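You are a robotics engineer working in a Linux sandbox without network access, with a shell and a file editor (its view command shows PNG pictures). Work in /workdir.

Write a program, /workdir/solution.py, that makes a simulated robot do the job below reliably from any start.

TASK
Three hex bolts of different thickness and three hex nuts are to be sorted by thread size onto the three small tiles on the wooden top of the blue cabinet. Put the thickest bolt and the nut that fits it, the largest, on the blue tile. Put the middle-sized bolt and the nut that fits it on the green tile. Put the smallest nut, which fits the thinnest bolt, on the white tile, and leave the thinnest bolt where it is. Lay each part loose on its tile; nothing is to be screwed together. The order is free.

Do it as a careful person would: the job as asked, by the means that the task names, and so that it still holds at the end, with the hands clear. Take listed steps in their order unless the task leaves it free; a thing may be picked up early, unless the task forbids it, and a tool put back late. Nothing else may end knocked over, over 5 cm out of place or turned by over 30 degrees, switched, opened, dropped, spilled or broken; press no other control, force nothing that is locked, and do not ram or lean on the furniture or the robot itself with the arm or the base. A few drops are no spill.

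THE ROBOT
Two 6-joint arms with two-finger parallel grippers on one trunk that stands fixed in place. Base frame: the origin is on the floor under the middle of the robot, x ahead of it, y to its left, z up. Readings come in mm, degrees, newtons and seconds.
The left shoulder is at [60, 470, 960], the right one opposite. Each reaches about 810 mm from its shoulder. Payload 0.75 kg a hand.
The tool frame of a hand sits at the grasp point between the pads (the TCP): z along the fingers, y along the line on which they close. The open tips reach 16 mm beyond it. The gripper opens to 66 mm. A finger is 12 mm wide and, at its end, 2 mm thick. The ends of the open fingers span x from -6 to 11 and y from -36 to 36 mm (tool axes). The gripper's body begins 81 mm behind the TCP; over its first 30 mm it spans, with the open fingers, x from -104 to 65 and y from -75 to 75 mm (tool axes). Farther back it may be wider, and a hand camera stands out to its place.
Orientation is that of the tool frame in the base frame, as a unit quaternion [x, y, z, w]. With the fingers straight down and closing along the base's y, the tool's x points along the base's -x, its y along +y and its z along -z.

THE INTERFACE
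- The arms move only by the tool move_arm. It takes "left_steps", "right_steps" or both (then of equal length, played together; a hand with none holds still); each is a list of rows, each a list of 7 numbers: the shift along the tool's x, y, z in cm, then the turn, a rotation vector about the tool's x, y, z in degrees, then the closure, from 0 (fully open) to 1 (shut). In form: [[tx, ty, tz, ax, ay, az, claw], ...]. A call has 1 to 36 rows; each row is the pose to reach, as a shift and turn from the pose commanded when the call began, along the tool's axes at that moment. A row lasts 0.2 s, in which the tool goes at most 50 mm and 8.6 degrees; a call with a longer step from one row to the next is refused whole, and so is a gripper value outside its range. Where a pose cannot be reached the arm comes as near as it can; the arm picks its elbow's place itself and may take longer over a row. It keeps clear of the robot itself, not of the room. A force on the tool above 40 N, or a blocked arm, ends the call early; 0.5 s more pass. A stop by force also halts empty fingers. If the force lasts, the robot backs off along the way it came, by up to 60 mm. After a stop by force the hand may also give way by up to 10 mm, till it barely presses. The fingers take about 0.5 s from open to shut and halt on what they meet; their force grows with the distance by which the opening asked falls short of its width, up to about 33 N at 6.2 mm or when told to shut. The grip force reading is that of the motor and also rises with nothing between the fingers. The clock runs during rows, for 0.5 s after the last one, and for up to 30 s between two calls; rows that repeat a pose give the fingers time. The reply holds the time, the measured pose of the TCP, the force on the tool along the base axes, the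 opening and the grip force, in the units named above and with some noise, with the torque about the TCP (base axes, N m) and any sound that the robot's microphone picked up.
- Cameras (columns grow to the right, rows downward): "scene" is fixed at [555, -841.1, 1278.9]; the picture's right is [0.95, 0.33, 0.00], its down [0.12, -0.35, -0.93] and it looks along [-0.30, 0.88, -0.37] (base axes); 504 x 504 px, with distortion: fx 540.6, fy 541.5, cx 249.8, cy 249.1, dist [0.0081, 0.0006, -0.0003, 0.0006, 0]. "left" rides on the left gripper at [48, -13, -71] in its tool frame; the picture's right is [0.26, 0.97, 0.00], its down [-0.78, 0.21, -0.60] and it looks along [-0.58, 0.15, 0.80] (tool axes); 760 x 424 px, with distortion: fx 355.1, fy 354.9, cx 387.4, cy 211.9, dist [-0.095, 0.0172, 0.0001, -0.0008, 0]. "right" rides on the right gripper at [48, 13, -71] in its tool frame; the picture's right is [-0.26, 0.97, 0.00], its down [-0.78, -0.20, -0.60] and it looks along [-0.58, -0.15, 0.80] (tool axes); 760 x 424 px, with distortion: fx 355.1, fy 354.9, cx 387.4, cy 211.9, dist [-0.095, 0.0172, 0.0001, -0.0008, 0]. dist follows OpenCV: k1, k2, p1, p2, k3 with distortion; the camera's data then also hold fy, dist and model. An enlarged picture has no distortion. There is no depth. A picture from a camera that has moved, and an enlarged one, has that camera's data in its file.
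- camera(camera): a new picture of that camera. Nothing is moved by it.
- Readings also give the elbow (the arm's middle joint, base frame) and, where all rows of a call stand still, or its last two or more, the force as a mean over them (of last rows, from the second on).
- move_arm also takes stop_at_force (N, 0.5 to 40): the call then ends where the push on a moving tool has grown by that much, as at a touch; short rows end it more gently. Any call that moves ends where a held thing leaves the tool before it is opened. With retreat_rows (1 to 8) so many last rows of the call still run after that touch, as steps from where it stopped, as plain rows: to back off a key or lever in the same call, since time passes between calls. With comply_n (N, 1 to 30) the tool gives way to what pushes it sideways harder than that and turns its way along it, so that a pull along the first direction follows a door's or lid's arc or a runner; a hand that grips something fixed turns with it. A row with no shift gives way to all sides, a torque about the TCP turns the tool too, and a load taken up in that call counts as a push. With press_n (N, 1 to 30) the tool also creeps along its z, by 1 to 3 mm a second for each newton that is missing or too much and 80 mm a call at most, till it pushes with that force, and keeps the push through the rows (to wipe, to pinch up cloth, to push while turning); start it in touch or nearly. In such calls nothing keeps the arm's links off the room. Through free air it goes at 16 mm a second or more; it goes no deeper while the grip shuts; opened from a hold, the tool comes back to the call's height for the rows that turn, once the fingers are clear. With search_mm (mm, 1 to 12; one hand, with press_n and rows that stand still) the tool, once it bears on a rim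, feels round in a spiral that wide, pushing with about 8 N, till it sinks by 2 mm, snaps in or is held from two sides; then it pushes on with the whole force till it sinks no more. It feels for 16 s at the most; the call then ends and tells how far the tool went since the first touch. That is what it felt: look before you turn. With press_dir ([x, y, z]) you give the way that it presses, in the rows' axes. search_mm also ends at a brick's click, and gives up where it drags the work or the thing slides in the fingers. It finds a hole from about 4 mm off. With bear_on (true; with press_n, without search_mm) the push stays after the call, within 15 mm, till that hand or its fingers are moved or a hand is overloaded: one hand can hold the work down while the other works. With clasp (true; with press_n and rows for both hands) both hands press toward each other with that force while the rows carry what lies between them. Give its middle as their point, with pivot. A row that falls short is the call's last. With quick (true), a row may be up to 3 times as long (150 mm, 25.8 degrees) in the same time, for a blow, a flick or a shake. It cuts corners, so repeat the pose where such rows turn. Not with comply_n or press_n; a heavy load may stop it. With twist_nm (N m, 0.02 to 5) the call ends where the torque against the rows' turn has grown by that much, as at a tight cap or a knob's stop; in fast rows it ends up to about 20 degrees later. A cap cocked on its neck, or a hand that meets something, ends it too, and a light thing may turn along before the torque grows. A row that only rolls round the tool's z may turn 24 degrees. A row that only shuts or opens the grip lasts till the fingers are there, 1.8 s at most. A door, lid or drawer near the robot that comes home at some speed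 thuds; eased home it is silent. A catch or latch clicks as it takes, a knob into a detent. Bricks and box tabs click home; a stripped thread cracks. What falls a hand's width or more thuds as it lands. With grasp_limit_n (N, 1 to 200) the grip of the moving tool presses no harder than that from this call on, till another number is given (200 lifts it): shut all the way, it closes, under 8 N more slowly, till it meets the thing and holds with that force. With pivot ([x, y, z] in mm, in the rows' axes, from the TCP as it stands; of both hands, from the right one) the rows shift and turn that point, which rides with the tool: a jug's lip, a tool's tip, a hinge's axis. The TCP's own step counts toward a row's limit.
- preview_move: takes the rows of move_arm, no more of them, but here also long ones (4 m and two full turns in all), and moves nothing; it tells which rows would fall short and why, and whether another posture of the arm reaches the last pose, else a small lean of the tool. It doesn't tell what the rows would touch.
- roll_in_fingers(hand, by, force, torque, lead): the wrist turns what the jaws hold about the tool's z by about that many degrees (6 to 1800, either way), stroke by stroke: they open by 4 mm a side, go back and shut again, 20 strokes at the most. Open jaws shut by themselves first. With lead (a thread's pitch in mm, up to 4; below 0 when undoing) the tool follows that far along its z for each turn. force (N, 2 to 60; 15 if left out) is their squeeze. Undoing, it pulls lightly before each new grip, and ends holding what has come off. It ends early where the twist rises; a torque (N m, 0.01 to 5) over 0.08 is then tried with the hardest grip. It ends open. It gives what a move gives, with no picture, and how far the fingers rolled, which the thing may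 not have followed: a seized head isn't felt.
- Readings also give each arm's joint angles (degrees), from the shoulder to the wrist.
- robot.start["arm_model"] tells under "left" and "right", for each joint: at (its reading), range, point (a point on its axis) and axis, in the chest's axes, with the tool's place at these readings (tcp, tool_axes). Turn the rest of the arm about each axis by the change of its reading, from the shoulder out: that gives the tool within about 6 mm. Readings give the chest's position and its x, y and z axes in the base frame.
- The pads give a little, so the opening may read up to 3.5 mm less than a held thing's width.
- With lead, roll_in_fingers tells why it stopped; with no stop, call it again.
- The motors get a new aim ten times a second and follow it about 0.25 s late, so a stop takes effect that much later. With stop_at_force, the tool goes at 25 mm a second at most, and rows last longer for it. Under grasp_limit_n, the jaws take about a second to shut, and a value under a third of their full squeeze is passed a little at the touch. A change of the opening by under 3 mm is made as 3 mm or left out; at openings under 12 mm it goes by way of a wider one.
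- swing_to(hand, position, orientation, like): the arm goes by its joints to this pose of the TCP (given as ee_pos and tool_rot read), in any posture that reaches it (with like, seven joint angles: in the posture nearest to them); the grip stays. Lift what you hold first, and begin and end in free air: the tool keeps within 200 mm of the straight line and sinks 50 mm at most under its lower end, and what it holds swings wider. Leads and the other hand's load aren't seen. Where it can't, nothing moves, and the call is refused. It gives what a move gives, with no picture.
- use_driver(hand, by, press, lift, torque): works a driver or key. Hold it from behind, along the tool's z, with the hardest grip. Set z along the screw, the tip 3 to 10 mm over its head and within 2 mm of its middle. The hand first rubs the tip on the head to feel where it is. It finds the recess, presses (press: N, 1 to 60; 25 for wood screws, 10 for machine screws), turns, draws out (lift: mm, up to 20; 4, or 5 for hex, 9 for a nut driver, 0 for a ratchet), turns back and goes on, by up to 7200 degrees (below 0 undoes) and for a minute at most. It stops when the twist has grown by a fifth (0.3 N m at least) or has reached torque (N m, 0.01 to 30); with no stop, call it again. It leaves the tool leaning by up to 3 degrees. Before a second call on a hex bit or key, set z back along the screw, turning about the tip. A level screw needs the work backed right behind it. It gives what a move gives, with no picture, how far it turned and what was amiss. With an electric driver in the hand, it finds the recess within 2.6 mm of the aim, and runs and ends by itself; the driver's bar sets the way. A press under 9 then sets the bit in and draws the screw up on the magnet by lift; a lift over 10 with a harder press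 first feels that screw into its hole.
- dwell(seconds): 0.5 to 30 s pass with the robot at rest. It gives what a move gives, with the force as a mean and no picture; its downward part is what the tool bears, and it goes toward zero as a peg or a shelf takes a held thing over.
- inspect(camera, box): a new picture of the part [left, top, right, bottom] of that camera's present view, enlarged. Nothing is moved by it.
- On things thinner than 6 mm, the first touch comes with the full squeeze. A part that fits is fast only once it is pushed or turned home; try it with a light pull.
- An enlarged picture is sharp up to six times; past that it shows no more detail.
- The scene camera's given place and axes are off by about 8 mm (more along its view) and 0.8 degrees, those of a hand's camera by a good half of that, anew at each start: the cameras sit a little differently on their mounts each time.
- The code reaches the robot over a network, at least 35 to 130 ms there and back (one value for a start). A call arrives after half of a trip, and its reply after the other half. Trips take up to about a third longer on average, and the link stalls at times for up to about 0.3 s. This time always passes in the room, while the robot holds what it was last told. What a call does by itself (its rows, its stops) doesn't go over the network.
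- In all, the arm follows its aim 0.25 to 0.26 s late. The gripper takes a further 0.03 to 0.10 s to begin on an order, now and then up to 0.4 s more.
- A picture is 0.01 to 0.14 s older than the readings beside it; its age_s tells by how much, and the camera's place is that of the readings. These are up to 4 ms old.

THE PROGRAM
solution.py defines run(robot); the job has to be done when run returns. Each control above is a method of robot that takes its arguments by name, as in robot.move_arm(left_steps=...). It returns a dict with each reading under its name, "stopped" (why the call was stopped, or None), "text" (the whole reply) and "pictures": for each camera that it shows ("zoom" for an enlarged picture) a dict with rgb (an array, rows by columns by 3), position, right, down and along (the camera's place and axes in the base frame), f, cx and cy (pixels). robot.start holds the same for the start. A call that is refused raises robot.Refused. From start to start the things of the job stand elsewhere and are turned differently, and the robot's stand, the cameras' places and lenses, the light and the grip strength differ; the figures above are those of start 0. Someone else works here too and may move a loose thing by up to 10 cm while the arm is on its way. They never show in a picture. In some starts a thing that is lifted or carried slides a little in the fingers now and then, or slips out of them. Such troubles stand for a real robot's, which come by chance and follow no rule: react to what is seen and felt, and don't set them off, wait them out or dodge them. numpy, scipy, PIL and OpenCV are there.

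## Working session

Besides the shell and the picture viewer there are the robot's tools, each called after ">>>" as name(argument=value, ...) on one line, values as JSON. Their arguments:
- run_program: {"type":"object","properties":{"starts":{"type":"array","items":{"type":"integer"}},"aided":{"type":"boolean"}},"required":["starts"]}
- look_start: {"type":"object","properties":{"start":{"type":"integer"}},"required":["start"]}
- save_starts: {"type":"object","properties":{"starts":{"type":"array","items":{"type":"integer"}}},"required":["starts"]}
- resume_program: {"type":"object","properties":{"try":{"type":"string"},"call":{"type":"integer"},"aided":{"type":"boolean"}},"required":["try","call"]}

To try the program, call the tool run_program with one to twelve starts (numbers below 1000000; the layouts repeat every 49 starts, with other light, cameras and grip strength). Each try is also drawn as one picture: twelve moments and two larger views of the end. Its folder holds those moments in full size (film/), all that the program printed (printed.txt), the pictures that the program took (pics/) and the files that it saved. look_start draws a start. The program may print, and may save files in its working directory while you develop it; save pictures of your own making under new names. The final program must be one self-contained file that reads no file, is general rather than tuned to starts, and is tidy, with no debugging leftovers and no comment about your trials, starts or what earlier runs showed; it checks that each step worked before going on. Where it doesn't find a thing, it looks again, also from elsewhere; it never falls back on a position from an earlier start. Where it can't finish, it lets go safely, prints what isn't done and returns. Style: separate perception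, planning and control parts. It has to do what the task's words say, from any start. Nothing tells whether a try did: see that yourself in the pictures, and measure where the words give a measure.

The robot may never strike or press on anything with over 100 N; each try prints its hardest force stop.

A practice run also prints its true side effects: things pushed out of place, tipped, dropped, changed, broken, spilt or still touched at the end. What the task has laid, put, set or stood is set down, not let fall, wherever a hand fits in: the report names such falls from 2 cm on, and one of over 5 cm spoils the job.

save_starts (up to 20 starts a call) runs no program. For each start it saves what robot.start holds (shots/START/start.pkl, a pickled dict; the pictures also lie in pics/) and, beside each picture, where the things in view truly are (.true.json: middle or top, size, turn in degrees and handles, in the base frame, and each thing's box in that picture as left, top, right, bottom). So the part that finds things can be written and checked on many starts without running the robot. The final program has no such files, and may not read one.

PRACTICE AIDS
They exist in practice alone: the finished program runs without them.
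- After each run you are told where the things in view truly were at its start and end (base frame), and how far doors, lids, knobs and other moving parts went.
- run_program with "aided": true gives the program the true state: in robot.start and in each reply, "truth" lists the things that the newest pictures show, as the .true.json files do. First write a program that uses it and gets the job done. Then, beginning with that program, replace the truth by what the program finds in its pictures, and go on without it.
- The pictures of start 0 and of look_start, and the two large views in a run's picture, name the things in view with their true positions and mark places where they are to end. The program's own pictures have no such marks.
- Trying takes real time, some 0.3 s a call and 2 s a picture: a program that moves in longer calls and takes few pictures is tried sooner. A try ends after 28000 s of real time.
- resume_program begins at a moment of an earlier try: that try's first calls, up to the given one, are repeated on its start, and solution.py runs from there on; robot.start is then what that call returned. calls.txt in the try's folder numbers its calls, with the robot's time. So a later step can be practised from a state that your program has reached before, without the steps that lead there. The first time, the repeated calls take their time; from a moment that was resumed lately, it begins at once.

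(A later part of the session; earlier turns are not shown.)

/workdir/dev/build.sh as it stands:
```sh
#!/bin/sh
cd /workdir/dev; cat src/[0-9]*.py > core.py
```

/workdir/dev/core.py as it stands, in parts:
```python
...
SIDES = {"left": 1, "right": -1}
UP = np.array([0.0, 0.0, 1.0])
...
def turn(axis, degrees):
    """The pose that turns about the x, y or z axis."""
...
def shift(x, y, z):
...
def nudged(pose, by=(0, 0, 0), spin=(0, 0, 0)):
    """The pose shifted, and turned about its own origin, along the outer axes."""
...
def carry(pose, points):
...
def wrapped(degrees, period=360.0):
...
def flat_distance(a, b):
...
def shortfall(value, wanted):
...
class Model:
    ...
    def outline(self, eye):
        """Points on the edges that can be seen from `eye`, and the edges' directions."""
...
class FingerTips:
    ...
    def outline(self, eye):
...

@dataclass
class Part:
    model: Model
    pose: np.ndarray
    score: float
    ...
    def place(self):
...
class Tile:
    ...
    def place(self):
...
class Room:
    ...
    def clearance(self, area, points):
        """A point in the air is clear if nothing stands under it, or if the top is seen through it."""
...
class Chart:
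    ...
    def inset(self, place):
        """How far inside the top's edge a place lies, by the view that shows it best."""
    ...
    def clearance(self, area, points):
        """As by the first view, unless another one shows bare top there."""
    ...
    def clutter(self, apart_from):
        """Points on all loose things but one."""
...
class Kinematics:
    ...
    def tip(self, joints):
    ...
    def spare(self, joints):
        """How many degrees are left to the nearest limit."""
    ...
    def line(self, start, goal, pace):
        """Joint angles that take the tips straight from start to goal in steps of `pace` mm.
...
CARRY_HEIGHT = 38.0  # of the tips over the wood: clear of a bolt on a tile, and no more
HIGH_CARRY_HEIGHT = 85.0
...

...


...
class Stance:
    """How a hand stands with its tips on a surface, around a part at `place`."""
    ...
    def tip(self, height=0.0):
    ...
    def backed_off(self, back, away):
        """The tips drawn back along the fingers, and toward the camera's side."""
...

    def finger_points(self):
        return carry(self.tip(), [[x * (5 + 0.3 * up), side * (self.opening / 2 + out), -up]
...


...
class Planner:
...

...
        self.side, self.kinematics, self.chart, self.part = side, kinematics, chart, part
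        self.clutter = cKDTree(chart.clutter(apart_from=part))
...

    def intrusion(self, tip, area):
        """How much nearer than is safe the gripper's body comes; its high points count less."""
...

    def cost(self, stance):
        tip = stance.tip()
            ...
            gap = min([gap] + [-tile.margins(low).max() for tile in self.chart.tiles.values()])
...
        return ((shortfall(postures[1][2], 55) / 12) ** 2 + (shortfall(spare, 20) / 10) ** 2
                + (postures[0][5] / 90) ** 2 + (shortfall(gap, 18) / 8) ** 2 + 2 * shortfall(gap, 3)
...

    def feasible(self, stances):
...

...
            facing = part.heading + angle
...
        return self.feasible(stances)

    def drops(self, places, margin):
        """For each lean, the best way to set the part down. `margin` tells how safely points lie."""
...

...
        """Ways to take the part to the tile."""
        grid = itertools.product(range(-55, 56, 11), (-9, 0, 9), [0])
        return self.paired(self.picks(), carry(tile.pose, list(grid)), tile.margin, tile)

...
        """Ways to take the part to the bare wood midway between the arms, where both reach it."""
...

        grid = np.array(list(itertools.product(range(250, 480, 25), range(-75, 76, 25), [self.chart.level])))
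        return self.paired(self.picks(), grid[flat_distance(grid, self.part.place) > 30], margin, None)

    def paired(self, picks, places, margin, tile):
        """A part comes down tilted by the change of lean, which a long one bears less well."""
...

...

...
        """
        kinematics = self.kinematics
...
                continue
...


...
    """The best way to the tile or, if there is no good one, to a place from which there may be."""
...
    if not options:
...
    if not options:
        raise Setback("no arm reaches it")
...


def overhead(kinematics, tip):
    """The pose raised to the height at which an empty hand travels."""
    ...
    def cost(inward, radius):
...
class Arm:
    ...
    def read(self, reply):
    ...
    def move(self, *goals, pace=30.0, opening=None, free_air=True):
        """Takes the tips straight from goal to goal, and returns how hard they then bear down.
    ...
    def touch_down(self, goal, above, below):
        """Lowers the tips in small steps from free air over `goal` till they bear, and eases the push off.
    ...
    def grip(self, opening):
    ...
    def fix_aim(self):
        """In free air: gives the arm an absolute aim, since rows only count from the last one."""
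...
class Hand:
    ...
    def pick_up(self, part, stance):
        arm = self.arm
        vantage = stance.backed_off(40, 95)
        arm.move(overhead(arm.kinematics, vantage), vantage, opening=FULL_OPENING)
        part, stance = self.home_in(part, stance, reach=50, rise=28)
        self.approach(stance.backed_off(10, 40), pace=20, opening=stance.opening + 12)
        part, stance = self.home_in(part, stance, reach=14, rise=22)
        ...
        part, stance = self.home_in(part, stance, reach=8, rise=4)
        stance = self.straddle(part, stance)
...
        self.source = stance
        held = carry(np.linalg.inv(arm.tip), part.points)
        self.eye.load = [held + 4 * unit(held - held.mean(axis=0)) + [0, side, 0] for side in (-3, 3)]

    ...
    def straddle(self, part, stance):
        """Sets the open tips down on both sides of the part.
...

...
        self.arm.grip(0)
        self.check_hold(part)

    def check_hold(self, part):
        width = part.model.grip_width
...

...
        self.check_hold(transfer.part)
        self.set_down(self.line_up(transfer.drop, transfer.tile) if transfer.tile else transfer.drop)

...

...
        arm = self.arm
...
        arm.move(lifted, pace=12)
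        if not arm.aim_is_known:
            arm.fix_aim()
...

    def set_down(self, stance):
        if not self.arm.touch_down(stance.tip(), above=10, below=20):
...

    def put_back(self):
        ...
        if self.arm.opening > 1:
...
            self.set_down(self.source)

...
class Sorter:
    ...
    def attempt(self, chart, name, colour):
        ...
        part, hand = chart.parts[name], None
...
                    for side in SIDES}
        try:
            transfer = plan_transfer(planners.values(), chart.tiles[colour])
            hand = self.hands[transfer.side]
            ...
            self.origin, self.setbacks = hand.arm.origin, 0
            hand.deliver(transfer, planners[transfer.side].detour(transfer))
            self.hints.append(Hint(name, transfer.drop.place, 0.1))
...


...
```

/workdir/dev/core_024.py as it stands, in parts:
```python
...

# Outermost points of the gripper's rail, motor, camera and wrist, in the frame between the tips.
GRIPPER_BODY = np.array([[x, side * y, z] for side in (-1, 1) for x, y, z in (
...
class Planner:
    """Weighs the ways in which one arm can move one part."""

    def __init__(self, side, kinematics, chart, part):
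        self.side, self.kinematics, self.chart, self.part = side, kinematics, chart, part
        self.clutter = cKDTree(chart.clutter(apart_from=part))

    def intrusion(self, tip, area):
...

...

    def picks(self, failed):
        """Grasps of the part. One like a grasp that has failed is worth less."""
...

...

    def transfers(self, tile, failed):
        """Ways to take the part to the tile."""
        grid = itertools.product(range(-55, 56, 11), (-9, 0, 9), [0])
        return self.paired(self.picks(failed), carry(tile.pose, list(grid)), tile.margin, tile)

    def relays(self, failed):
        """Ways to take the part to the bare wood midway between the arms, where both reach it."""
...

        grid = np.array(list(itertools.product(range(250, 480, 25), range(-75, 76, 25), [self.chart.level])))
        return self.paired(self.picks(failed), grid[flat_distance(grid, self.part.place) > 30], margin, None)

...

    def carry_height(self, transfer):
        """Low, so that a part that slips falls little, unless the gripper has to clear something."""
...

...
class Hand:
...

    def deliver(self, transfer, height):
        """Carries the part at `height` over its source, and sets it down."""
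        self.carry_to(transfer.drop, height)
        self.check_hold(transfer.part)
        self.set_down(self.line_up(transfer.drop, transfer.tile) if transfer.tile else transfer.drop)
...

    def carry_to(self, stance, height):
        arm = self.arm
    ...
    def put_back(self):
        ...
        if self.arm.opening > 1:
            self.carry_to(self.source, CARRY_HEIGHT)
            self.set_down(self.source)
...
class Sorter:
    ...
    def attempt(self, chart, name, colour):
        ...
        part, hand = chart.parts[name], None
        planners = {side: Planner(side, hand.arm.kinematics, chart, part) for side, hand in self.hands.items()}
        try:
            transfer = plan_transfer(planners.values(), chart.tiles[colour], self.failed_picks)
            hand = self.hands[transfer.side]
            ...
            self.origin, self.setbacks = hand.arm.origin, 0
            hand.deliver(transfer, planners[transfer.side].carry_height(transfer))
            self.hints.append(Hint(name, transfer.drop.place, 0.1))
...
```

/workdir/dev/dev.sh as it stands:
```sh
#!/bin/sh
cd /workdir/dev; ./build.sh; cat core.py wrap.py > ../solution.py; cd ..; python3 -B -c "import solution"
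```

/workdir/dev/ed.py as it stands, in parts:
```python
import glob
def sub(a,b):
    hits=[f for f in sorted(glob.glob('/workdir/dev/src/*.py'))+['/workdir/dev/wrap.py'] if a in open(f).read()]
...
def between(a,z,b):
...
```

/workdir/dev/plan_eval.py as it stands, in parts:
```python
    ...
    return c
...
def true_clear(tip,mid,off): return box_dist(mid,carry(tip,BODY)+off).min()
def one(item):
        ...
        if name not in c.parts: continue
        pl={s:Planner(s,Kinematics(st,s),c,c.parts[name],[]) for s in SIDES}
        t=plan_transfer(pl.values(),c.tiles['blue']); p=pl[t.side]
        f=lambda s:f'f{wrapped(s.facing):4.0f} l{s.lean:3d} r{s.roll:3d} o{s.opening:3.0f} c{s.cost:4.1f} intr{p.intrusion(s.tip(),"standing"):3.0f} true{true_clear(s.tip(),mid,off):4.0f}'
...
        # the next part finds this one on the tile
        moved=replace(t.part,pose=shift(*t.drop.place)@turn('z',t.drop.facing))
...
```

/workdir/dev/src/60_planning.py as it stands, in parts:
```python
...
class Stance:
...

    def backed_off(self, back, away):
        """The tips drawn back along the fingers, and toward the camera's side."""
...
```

```bash
cd /workdir/dev && cp -r src src_024 && cp core.py core_024.py && PYTHONPATH=. python3 - <<'E'
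from ed import *
between("# Outermost points of the gripper's rail","\n\n@dataclass\nclass Stance",'''# Half outlines, in the frame between the tips: the fingers' roots; the camera, rail and motor; the wrist.
GRIPPER_OUTLINES = [
    [(25, 0, -55), (25, 50, -55), (-25, 50, -55), (-25, 0, -55)],
    [(72, 0, -90), (72, 35, -90), (35, 78, -100), (-35, 78, -100), (-104, 35, -115), (-140, 35, -150), (-140, 0, -150)],
    [(40, 0, -220), (40, 40, -220), (-40, 40, -220), (-40, 0, -220)]]
GRIPPER_BODY = np.vstack([np.linspace(a, b, 5) * [1, side, 1] for outline in GRIPPER_OUTLINES
                          for a, b in zip(outline, outline[1:]) for side in (-1, 1)])
''')
sub('''    """Weighs the ways in which one arm can move one part."""

    def __init__(self, side, kinematics, chart, part):
        self.side, self.kinematics, self.chart, self.part = side, kinematics, chart, part
        self.clutter = cKDTree(chart.clutter(apart_from=part))
''','''    """Weighs the ways in which one arm can move one part. Grasps that have failed on it make it more wary."""

    def __init__(self, side, kinematics, chart, part, failed_picks):
        self.side, self.kinematics, self.chart, self.part = side, kinematics, chart, part
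        self.clutter = cKDTree(chart.clutter(apart_from=part))
        self.failed = [stance for stance in failed_picks if flat_distance(stance.place, part.place) < 15]
''')
sub('''        return ((shortfall(postures[1][2], 55) / 12) ** 2 + (shortfall(spare, 20) / 10) ** 2
                + (postures[0][5] / 90) ** 2 + (shortfall(gap, 18) / 8) ** 2 + 2 * shortfall(gap, 3)
                + 0.2 * self.intrusion(tip, "standing") + 0.015 * self.intrusion(tip, "unknown"))
''','''        intrusion = self.intrusion(tip, "standing")
        risk = 0.1 * intrusion + (intrusion / 9) ** 2 + 0.015 * self.intrusion(tip, "unknown")
        return ((shortfall(postures[1][2], 55) / 12) ** 2 + (shortfall(spare, 20) / 10) ** 2
                + (postures[0][5] / 90) ** 2 + (shortfall(gap, 18) / 8) ** 2 + 2 * shortfall(gap, 3)
                + risk * (1 + 2 * len(self.failed)))
''')
between("    def picks(self, failed):","    def drops(",'''    def picks(self):
        """Grasps of the part. A round shank bears a rolled hand better than flat sides do."""
        part, model, stances = self.part, self.part.model, []
        by_shank = model.kind == "bolt" and model.usual
        for angle, lean, roll, play in itertools.product(
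                model.grip_headings, range(-30, 41, 10), range(-30, 31, 5) if by_shank else range(-20, 21, 10), (20, 10)):
            facing = part.heading + angle
            repeats = sum(abs(wrapped(old.facing - facing)) < 25 for old in self.failed)
            slant = (lean / (12 + min(model.height, 10))) ** 2 + (abs(roll) / 6 if by_shank else (roll / 8) ** 2)
            stances.append(Stance(part.place, facing, lean, roll, model.grip_width + play,
                                  slant + (20 - play) / 8 + repeats))
        return self.feasible(stances)

'''.replace('''        for angle, lean, roll, play in itertools.product(
                model.grip_headings, range(-30, 41, 10), range(-30, 31, 5) if by_shank else range(-20, 21, 10), (20, 10)):
''','''        rolls = range(-30, 31, 5) if by_shank else range(-20, 21, 10)
        for angle, lean, roll, play in itertools.product(model.grip_headings, range(-30, 41, 10), rolls, (20, 10)):
'''))
sub("def transfers(self, tile, failed):","def transfers(self, tile):")
sub("self.paired(self.picks(failed), carry(","self.paired(self.picks(), carry(")
sub("def relays(self, failed):","def relays(self):")
sub("self.paired(self.picks(failed), grid[","self.paired(self.picks(), grid[")
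between("    def carry_height(self, transfer):","    if not options:\n        raise",'''    def detour(self, transfer):
        """How far off the straight way the part has to be carried for the gripper to stay clear.

        Going round is better than going over, since a part that slips then falls little.
        """
        kinematics = self.kinematics
        first, last = (stance.tip(CARRY_HEIGHT) for stance in (transfer.pick, transfer.drop))
        bearable = max(self.intrusion(first, "standing"), self.intrusion(last, "standing"), 4) + 4
        sideways = [carry(turn("z", angle), [far, 0, 0]) for far in (25, 50) for angle in range(0, 360, 45)]
        for offset in [np.zeros(3)] + sideways:
            corners = [nudged(first, offset), nudged(last, offset)]
            if offset.any() and min(self.chart.inset(corner[:3, 3]) for corner in corners) < 20:
                continue
            way = [joints for start, goal in zip([first] + corners, corners + [last])
                   for joints in kinematics.line(start, goal, 10)]
            if all(kinematics.spare(joints) > 0 and self.intrusion(kinematics.tip(joints), "standing") <= bearable
                   for joints in way):
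                return offset
        return (HIGH_CARRY_HEIGHT - CARRY_HEIGHT) * UP


def plan_transfer(planners, tile):
    """The best way to the tile or, if there is no good one, to a place from which there may be."""
    options = [transfer for planner in planners for transfer in planner.transfers(tile)]
    if not options:
        options = [transfer for planner in planners for transfer in planner.relays()]
''')
sub('''        stance = self.straddle(part, stance)
        arm.grip(0)
        self.check_hold(part)
''','''        stance = self.straddle(part, stance)
        self.pinch(part, stance)
''')
sub('''    def check_hold(self, part):''','''    def pinch(self, part, stance):
        """Shuts the fingers. A rolled hand stands on one tip, and sinks deeper once they are nearly shut."""
        narrow = replace(stance, opening=part.model.grip_width + 5)
        gain = stance.tip()[2, 3] - narrow.tip()[2, 3]
        if gain > 1.5:
            self.arm.grip(narrow.opening)
            self.arm.touch_down(narrow.tip(), above=gain, below=12)
        self.arm.grip(0)
        self.check_hold(part)

    def check_hold(self, part):''')
sub('''    def deliver(self, transfer, height):
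        """Carries the part at `height` over its source, and sets it down."""
        self.carry_to(transfer.drop, height)
''','''    def deliver(self, transfer, detour):
        self.carry_to(transfer.drop, detour)
''')
between("    def carry_to(self, stance, height):","    def set_down(",'''    def carry_to(self, stance, detour=(0, 0, 0)):
        """Carries the part low, on a way that is shifted by `detour`, to just above the stance."""
        arm = self.arm
        level = min(stance.place[2], self.source.place[2]) + CARRY_HEIGHT
        lifted, over = nudged(arm.tip, shortfall(arm.tip[2, 3], level) * UP), stance.tip(level - stance.place[2])
        arm.move(lifted, pace=12)
        if not arm.aim_is_known:
            arm.fix_aim()
        corners = [nudged(lifted, detour), nudged(over, detour)] if any(detour) else []
        arm.move(*corners, over, nudged(over, -3 * UP), pace=20)

''')
sub("self.carry_to(self.source, CARRY_HEIGHT)","self.carry_to(self.source)")
sub('''        planners = {side: Planner(side, hand.arm.kinematics, chart, part) for side, hand in self.hands.items()}
''','''        planners = {side: Planner(side, self.hands[side].arm.kinematics, chart, part, self.failed_picks)
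                    for side in SIDES}
''')
sub("chart.tiles[colour], self.failed_picks)","chart.tiles[colour])")
sub("planners[transfer.side].carry_height(transfer)","planners[transfer.side].detour(transfer)")
s=open('plan_eval.py').read()
s=s.replace("BODY=np.vstack([np.linspace(a,b,8) for a in GRIPPER_BODY for b in GRIPPER_BODY])","import core_024\nBODY=np.vstack([np.linspace(a,b,8) for a in core_024.GRIPPER_BODY for b in core_024.GRIPPER_BODY])")
s=s.replace("c,c.parts[name]) for","c,c.parts[name],[]) for").replace("c.tiles['blue'],[])","c.tiles['blue'])")
i=s.index("        way=["); j=s.index("        # the next")
s=s[:i]+'''        h=p.detour(t); a,b=t.pick.tip(38),t.drop.tip(30); ss=[a,nudged(a,h),nudged(b,h),b]
        way=[p.kinematics.tip(j) for u,v in zip(ss,ss[1:]) for j in p.kinematics.line(u,v,10)]
        ss=[t.pick.backed_off(40,95),t.pick.backed_off(10,40),t.pick.tip(16)]; ss=[overhead(p.kinematics,ss[0])]+ss
        app=[p.kinematics.tip(j) for u,v in zip(ss,ss[1:]) for j in p.kinematics.line(u,v,10)]
        out.append(f'{n:6d} {name[0][0]} {t.side[0]} | {f(t.pick)} | {f(t.drop)} | app{min(true_clear(w,mid,off) for w in app):4.0f} way{min(true_clear(w,mid,off) for w in way):4.0f} {h if h.any() else ""}')
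'''+s[j:]
open('plan_eval.py','w').write(s)
E
./build.sh && time python3 plan_eval.py
```

```text
    16 b l | f -95 l-10 r  0 o 30 c 0.6 intr  0 true 122 | f -87 l-10 r  0 o 24 c 2.2 intr  0 true  77 | app 113 way  77 
    16 n l | f -51 l-10 r  0 o 36 c 0.3 intr  0 true 164 | f -87 l-10 r  0 o 30 c 5.1 intr 14 true  85 | app 155 way  85 
    20 b l | f -10 l 10 r  0 o 30 c 0.4 intr  0 true 112 | f -62 l 10 r  0 o 24 c 0.4 intr  0 true  41 | app 112 way  41 
    20 n l | f -73 l 10 r  0 o 36 c 0.6 intr  0 true 147 | f -22 l 20 r  0 o 30 c 0.7 intr  0 true  97 | app 100 way  97 
    21 b l | f  21 l 30 r  0 o 30 c 2.8 intr  0 true  91 | f -12 l 40 r  0 o 24 c 2.5 intr  1 true  34 | app  95 way  34 
    21 n l | f -60 l 20 r  0 o 36 c 1.0 intr  0 true  76 | f  21 l 40 r  0 o 30 c 4.3 intr 11 true  19 | app  29 way  19 
    22 b l | f  19 l 10 r  0 o 30 c 0.8 intr  0 true  49 | f  13 l 10 r  0 o 24 c 1.0 intr  0 true  40 | app  50 way  39 
    22 n l | f -68 l 10 r  0 o 36 c 0.6 intr  0 true 138 | f  18 l 20 r  0 o 30 c 2.0 intr  0 true  19 | app  90 way  19 
    24 b l | f -32 l 10 r  0 o 30 c 0.2 intr  0 true  20 | f -66 l 10 r  0 o 24 c 2.3 intr  1 true  37 | app  18 way  20 
    24 n l | f -16 l 10 r  0 o 36 c 0.4 intr  0 true 117 | f -12 l 10 r  0 o 30 c 3.1 intr  0 true  87 | app 117 way  87 
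    25 b l | f   9 l  0 r  0 o 30 c 1.1 intr  0 true  79 | f   6 l  0 r  0 o 24 c 0.5 intr  0 true  33 | app  79 way  33 
    25 n l | f -46 l-10 r  0 o 36 c 0.2 intr  0 true 123 | f -93 l-10 r  0 o 30 c 1.4 intr  2 true  29 | app 118 way  29 
    26 b r | f  56 l 20 r  0 o 30 c 0.9 intr  0 true  68 | f  59 l 30 r  0 o 24 c 1.0 intr  0 true 112 | app  75 way  71 
    26 n r | f  77 l 20 r  0 o 36 c 1.1 intr  0 true 191 | f  34 l 40 r  0 o 30 c 0.5 intr  0 true  44 | app 195 way  44 
    27 b l | f  11 l  0 r  0 o 30 c 0.7 intr  0 true  50 | f -24 l  0 r  0 o 24 c 0.0 intr  0 true  75 | app  50 way  53 
    27 n l | f   4 l  0 r  0 o 36 c 1.0 intr  0 true 186 | f -26 l  0 r  0 o 30 c 0.3 intr  0 true 106 | app 186 way 106 
    28 b l | f -56 l 10 r  0 o 30 c 0.2 intr  0 true 127 | f -18 l 10 r  0 o 24 c 1.3 intr  0 true  46 | app 118 way  46 
    28 n l | f -38 l 10 r  0 o 36 c 0.4 intr  0 true 145 | f   1 l 20 r  0 o 30 c 1.5 intr  0 true  42 | app 140 way  42 
    29 b r | f  42 l 20 r  0 o 30 c 0.9 intr  0 true 139 | f  50 l 30 r  0 o 24 c 0.2 intr  0 true  81 | app 144 way  86 
    29 n r | f  17 l 20 r  0 o 36 c 1.2 intr  0 true 159 | f  51 l 40 r  0 o 30 c 2.0 intr  0 true  57 | app 159 way  58 
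    30 b l | f  49 l 30 r  0 o 30 c 3.5 intr  0 true  22 | f  30 l 30 r  0 o 24 c 0.8 intr  0 true  90 | app  28 way  28 
    30 n l | f -28 l 10 r  0 o 36 c 0.3 intr  0 true  95 | f -50 l 10 r  0 o 30 c 0.9 intr  0 true  97 | app  77 way  95 
    31 b l | f  58 l  0 r  0 o 30 c 0.9 intr  0 true  41 | f -27 l  0 r  0 o 24 c 0.0 intr  0 true  40 | app  45 way  40 
    31 n l | f -18 l-10 r  0 o 36 c 0.3 intr  0 true 178 | f -41 l-10 r  0 o 30 c 1.2 intr  1 true  29 | app 178 way  29 
    32 b l | f -33 l  0 r 25 o 30 c 5.0 intr  4 true   8 | f  40 l  0 r  0 o 24 c 0.7 intr  0 true  50 | app   8 way  10 
    32 n l | f -59 l  0 r  0 o 36 c 0.0 intr  0 true 133 | f -58 l  0 r  0 o 30 c 0.5 intr  1 true  42 | app 107 way  42 
    33 b l | f  -2 l  0 r  0 o 30 c 0.1 intr  0 true 102 | f -83 l  0 r  0 o 24 c 0.4 intr  0 true  88 | app 102 way  86 
    33 n l | f -62 l-10 r  0 o 36 c 0.3 intr  0 true 165 | f -77 l-10 r  0 o 30 c 1.2 intr  0 true  46 | app 156 way  46 
    35 b l | f -57 l 10 r  0 o 30 c 0.5 intr  0 true  58 | f  24 l 10 r  0 o 24 c 0.2 intr  0 true  37 | app  41 way  37 
    35 n l | f  -6 l-10 r  0 o 36 c 0.3 intr  0 true 109 | f -92 l-10 r  0 o 30 c 2.9 intr  1 true  32 | app 109 way  32 
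    36 b l | f-137 l 10 r  0 o 30 c 1.4 intr  0 true 177 | f -58 l 10 r  0 o 24 c 1.6 intr  1 true  33 | app 122 way  33 
    36 n l | f -70 l 10 r  0 o 36 c 0.3 intr  0 true 199 | f -33 l 20 r  0 o 30 c 2.0 intr  0 true  86 | app 163 way  86 
    37 b l | f -24 l  0 r  0 o 30 c 0.1 intr  0 true 156 | f -63 l  0 r  0 o 24 c 0.2 intr  0 true  42 | app 156 way  42 
    37 n l | f -69 l 10 r  0 o 36 c 0.2 intr  0 true 195 | f -81 l 10 r  0 o 30 c 3.4 intr  0 true  77 | app 165 way  77 
    38 b l | f-107 l  0 r  0 o 30 c 0.6 intr  0 true 163 | f -19 l  0 r  0 o 24 c 0.0 intr  0 true  80 | app 128 way  80 
    38 n l | f -36 l  0 r  0 o 36 c 0.0 intr  0 true 203 | f -19 l  0 r  0 o 30 c 2.6 intr  0 true  62 | app 200 way  62 
    39 b l | f -84 l 20 r  0 o 30 c 1.1 intr  0 true  53 | f  27 l 30 r  0 o 24 c 2.9 intr  7 true  18 | app  11 way  18 
    39 n l | f -77 l 20 r  0 o 36 c 1.1 intr  0 true 122 | f  14 l 40 r  0 o 30 c 2.0 intr  1 true  31 | app  89 way  31 
    40 b l | f-143 l  0 r  0 o 30 c 1.7 intr  0 true  29 | f -78 l  0 r  0 o 24 c 0.7 intr  0 true  44 | app  10 way  37 [-18. -18.   0.]
    40 n l | f -45 l 10 r  0 o 36 c 0.3 intr  0 true 109 | f -68 l 10 r  0 o 30 c 1.7 intr  0 true  82 | app  74 way  82 
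    41 b l | f -10 l 20 r  0 o 30 c 1.4 intr  0 true 109 | f   4 l 30 r  0 o 24 c 2.1 intr  1 true  35 | app 109 way  35 
    41 n l | f -82 l 30 r  0 o 36 c 3.3 intr  0 true  72 | f  16 l 30 r  0 o 30 c 2.8 intr  1 true  22 | app  15 way  22 
    42 b l | f -24 l  0 r  0 o 30 c 0.0 intr  0 true  41 | f  -4 l  0 r  0 o 24 c 0.2 intr  0 true  67 | app  41 way  40 
    42 n l | f -26 l 10 r  0 o 36 c 0.4 intr  0 true 142 | f -74 l 10 r  0 o 30 c 0.5 intr  0 true  54 | app 142 way  54 
    43 b l | f -23 l 20 r  0 o 30 c 1.1 intr  0 true  90 | f -33 l 20 r  0 o 24 c 1.3 intr  0 true  36 | app  90 way  33 
    43 n l | f -49 l 20 r  0 o 36 c 1.0 intr  0 true 161 | f -29 l 30 r  0 o 30 c 1.2 intr  1 true  32 | app 161 way  33 
  5301 b l | f-139 l 10 r  5 o 30 c 2.3 intr  0 true 128 | f -57 l 10 r  0 o 24 c 0.4 intr  0 true  45 | app  85 way  45 
  5301 n l | f -42 l 20 r  0 o 36 c 1.1 intr  0 true 188 | f -59 l 30 r  0 o 30 c 1.0 intr  0 true  49 | app 179 way  58 
 10100 b l | f-127 l  0 r  0 o 30 c 0.8 intr  0 true  91 | f  40 l  0 r  0 o 24 c 1.1 intr  0 true  73 | app  62 way  76 
 10100 n l | f -55 l 10 r  0 o 36 c 0.2 intr  0 true 190 | f -43 l 10 r  0 o 30 c 0.1 intr  0 true  47 | app 172 way  47 
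 14700 b l | f -55 l 10 r  0 o 30 c 0.2 intr  0 true  44 | f -34 l 10 r  0 o 24 c 2.4 intr  0 true  39 | app  44 way  26 
 14700 n r | f  55 l 10 r  0 o 36 c 0.2 intr  0 true 157 | f  53 l 20 r  0 o 30 c 2.9 intr  0 true  90 | app 160 way 101 
 14950 b l | f-105 l 10 r  0 o 30 c 0.6 intr  0 true  43 | f   2 l 10 r  0 o 24 c 1.0 intr  1 true  27 | app   2 way  18 
 14950 n l | f -38 l 10 r  0 o 36 c 0.3 intr  0 true 123 | f   5 l 20 r  0 o 30 c 2.0 intr  1 true  37 | app 123 way  37 
 15000 b l | f-127 l  0 r  0 o 30 c 0.8 intr  0 true  91 | f  39 l  0 r  0 o 24 c 0.8 intr  0 true  79 | app  62 way  78 
 15000 n l | f -55 l 10 r  0 o 36 c 0.2 intr  0 true 189 | f -44 l 10 r  0 o 30 c 0.2 intr  0 true  52 | app 171 way  52 
 15300 b l | f -10 l 10 r  0 o 30 c 0.5 intr  0 true  65 | f  -2 l 10 r  0 o 24 c 0.7 intr  1 true  35 | app  65 way  35 
 15300 n l | f -52 l 20 r  0 o 36 c 1.0 intr  0 true 105 | f   1 l 30 r  0 o 30 c 0.9 intr  0 true  35 | app  59 way  35 
 19800 n l | f -38 l  0 r  0 o 36 c 0.0 intr  0 true 130 | f -39 l  0 r  0 o 30 c 0.0 intr  0 true  40 | app 113 way  40 
real	0m25.951s
user	0m49.317s
sys	0m0.327s
```

```bash
cd /workdir/dev && PYTHONPATH=. python3 - <<'E'
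from ed import *
sub('''                          for a, b in zip(outline, outline[1:]) for side in (-1, 1)])
''','''                          for a, b in zip(outline, outline[1:]) for side in (-1, 1)])
OPEN_FINGERS = np.array([[ahead * x, side * y, z] for ahead in (-1, 1) for side in (-1, 1)
                         for x, y, z in ((8, 36, 0), (25, 60, -55))], float)
''')
sub('''    [(72, 0, -90), (72, 35, -90), (35, 78, -100), (-35, 78, -100), (-104, 35, -115), (-140, 35, -150), (-140, 0, -150)],
''','''    [(72, 0, -90), (72, 35, -90), (35, 78, -100), (-35, 78, -100),
     (-104, 35, -115), (-140, 35, -150), (-140, 0, -150)],
''')
sub('''    def finger_points(self):''','''    def vantage(self):
        """The pose from which the hand takes its first look at the part."""
        return self.backed_off(40, 95)

    def finger_points(self):''')
sub("vantage = stance.backed_off(40, 95)","vantage = stance.vantage()")
between("    def intrusion(self, tip, area):","    def cost(",'''    def intrusion(self, tip, area, shape=GRIPPER_BODY):
        """How much nearer than is safe the gripper comes; its high points count less."""
        points = carry(tip, shape)
        weights = np.clip((300 - points[:, 2] + self.chart.level) / 150, 0.2, 1)
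        return (weights * shortfall(self.chart.clearance(area, points), 25)).max()

    def risk(self, tip, shape):
        standing, unknown = (self.intrusion(tip, area, shape) for area in ("standing", "unknown"))
        return (0.1 * standing + (standing / 9) ** 2 + 0.015 * unknown) * (1 + 2 * len(self.failed))

''')
sub('''        intrusion = self.intrusion(tip, "standing")
        risk = 0.1 * intrusion + (intrusion / 9) ** 2 + 0.015 * self.intrusion(tip, "unknown")
''','')
sub("                + risk * (1 + 2 * len(self.failed)))","                + self.risk(tip, GRIPPER_BODY))")
sub('''            stances.append(Stance(part.place, facing, lean, roll, model.grip_width + play,
                                  slant + (20 - play) / 8 + repeats))
''','''            stance = Stance(part.place, facing, lean, roll, model.grip_width + play)
            stance.cost = slant + (20 - play) / 8 + repeats + self.risk(stance.vantage(), OPEN_FINGERS)
            stances.append(stance)
''')
E
./build.sh && python3 plan_eval.py | awk '{a=$0; gsub(/true|app|way/," ",a); print $0}' | grep -E "(true|app|way) +(-?[0-9]|1[0-9]|2[0-4])( |$)|r ?-?[1-9][0-9]? o|r +-?5 o|\[|^ *(39|40|41|14950) "; ./dev.sh
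```

```text
    21 n l | f -60 l 20 r  0 o 36 c 1.0 intr  0 true  76 | f  21 l 40 r  0 o 30 c 4.3 intr 11 true  19 | app  29 way  19 
    22 n l | f -68 l 10 r  0 o 36 c 0.6 intr  0 true 138 | f  18 l 20 r  0 o 30 c 2.0 intr  0 true  19 | app  90 way  19 
    24 b l | f -32 l 10 r  0 o 30 c 0.2 intr  0 true  20 | f -66 l 10 r  0 o 24 c 2.3 intr  1 true  37 | app  18 way  20 
    30 b l | f  49 l 30 r  0 o 30 c 3.5 intr  0 true  22 | f  30 l 30 r  0 o 24 c 0.8 intr  0 true  90 | app  28 way  28 
    32 b l | f -33 l  0 r 25 o 30 c 5.0 intr  4 true   8 | f  40 l  0 r  0 o 24 c 0.7 intr  0 true  50 | app   8 way  10 
    39 b l | f -84 l 20 r  0 o 30 c 1.1 intr  0 true  53 | f  27 l 30 r  0 o 24 c 2.9 intr  7 true  18 | app  11 way  18 
    39 n l | f -77 l 20 r  0 o 36 c 1.1 intr  0 true 122 | f  14 l 40 r  0 o 30 c 2.0 intr  1 true  31 | app  89 way  31 
    40 b l | f-143 l  0 r  0 o 30 c 1.7 intr  0 true  29 | f -78 l  0 r  0 o 24 c 0.7 intr  0 true  44 | app  10 way  37 [-18. -18.   0.]
    40 n l | f -45 l 10 r  0 o 36 c 0.3 intr  0 true 109 | f -68 l 10 r  0 o 30 c 1.7 intr  0 true  82 | app  74 way  82 
    41 b l | f -10 l 20 r  0 o 30 c 1.4 intr  0 true 109 | f   4 l 30 r  0 o 24 c 2.1 intr  1 true  35 | app 109 way  35 
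    41 n l | f -82 l 30 r  0 o 36 c 3.3 intr  0 true  72 | f  16 l 30 r  0 o 30 c 2.8 intr  1 true  22 | app  15 way  22 
  5301 b l | f-139 l 10 r  5 o 30 c 2.3 intr  0 true 128 | f -57 l 10 r  0 o 24 c 0.4 intr  0 true  45 | app  85 way  45 
 14950 b l | f-105 l 10 r  0 o 30 c 0.6 intr  0 true  43 | f   2 l 10 r  0 o 24 c 1.0 intr  1 true  27 | app   2 way  18 
 14950 n l | f -38 l 10 r  0 o 36 c 0.3 intr  0 true 123 | f   5 l 20 r  0 o 30 c 2.0 intr  1 true  37 | app 123 way  37 
```

```bash
cd /workdir/dev && PYTHONPATH=. python3 - <<'E'
from ed import *
sub('''OPEN_FINGERS = np.array([[ahead * x, side * y, z] for ahead in (-1, 1) for side in (-1, 1)
                         for x, y, z in ((8, 36, 0), (25, 60, -55))], float)
''','')
between("    def backed_off(self, back, away):","    def finger_points",'''    def backed_off(self, away):
        """The tips drawn back along the fingers, and so far aside that the camera keeps the part in view."""
        return self.tip() @ shift(0.545 * away - 11.8, 0, -away)

'''.replace("0.545 * away - 11.8","0.55 * away - 12"))
sub("vantage = stance.vantage()","vantage = stance.backed_off(95)")
sub("stance.backed_off(10, 40)","stance.backed_off(40)")
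between("    def intrusion(self, tip, area, shape=GRIPPER_BODY):","    def cost(",'''    def intrusion(self, tip, area):
        """How much nearer than is safe the gripper's body comes; its high points count less."""
        body = carry(tip, GRIPPER_BODY)
        weights = np.clip((300 - body[:, 2] + self.chart.level) / 150, 0.2, 1)
        return (weights * shortfall(self.chart.clearance(area, body), 25)).max()

    def risk(self, tip):
        intrusion = self.intrusion(tip, "standing")
        return (0.1 * intrusion + (intrusion / 9) ** 2) * (1 + 2 * len(self.failed))

''')
sub("                + self.risk(tip, GRIPPER_BODY))",'''                + self.risk(tip) + 0.015 * self.intrusion(tip, "unknown") * (1 + 2 * len(self.failed)))''')
sub("self.risk(stance.vantage(), OPEN_FINGERS)","self.risk(stance.backed_off(65))")
s=open('src/60_planning.py').read()
s=s.replace("(1 + 2 * len(self.failed))","self.wariness").replace("part.place) < 15]\n","part.place) < 15]\n        self.wariness = 1 + 2 * len(self.failed)\n")
open('src/60_planning.py','w').write(s)
s=open('plan_eval.py').read().replace("backed_off(40,95)","backed_off(95)").replace("backed_off(10,40)","backed_off(40)"); open('plan_eval.py','w').write(s)
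E
./build.sh && python3 plan_eval.py | grep -E "(true|app|way) +(-?[0-9]|1[0-9]|2[0-4])( |$)|r ?-?[1-9][0-9]? o|r +-?5 o|\[|^ *(39|40|41|14950) "; ./dev.sh
```

```text
    21 n l | f -60 l 20 r  0 o 36 c 1.0 intr  0 true  76 | f  21 l 40 r  0 o 30 c 4.3 intr 11 true  19 | app  29 way  19 
    22 n l | f -68 l 10 r  0 o 36 c 0.6 intr  0 true 138 | f  18 l 20 r  0 o 30 c 2.0 intr  0 true  19 | app  90 way  19 
    24 b l | f -32 l 10 r  0 o 30 c 0.2 intr  0 true  20 | f -66 l 10 r  0 o 24 c 2.3 intr  1 true  37 | app  18 way  20 
    30 b l | f  49 l 30 r  0 o 30 c 3.5 intr  0 true  22 | f  30 l 30 r  0 o 24 c 0.8 intr  0 true  90 | app  28 way  28 
    32 b l | f -33 l  0 r 25 o 30 c 5.0 intr  4 true   8 | f  40 l  0 r  0 o 24 c 0.7 intr  0 true  50 | app   8 way  10 
    39 b l | f -84 l 20 r  0 o 30 c 1.1 intr  0 true  53 | f  27 l 30 r  0 o 24 c 2.9 intr  7 true  18 | app  11 way  18 
    39 n l | f -77 l 20 r  0 o 36 c 1.1 intr  0 true 122 | f  14 l 40 r  0 o 30 c 2.0 intr  1 true  31 | app  89 way  31 
    40 b l | f-143 l-10 r  0 o 30 c 1.6 intr  0 true  44 | f -92 l-10 r  0 o 24 c 1.2 intr  0 true  49 | app  38 way  29 
    40 n l | f -45 l 10 r  0 o 36 c 0.3 intr  0 true 109 | f -23 l 10 r  0 o 30 c 0.5 intr  0 true  78 | app  73 way  78 
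    41 b l | f -10 l 20 r  0 o 30 c 1.4 intr  0 true 109 | f   4 l 30 r  0 o 24 c 2.1 intr  1 true  35 | app 109 way  35 
    41 n l | f -22 l 30 r  0 o 36 c 3.6 intr  0 true 114 | f  16 l 30 r  0 o 30 c 2.8 intr  1 true  22 | app 113 way  22 
  5301 b l | f-139 l 10 r  5 o 30 c 2.3 intr  0 true 128 | f -57 l 10 r  0 o 24 c 0.4 intr  0 true  45 | app  85 way  45 
 14950 b l | f-105 l  0 r  0 o 30 c 0.3 intr  0 true  57 | f   2 l 10 r  0 o 24 c 1.0 intr  1 true  27 | app  32 way  21 
 14950 n l | f -38 l 10 r  0 o 36 c 0.3 intr  0 true 123 | f   5 l 20 r  0 o 30 c 2.0 intr  1 true  37 | app 123 way  37 
```

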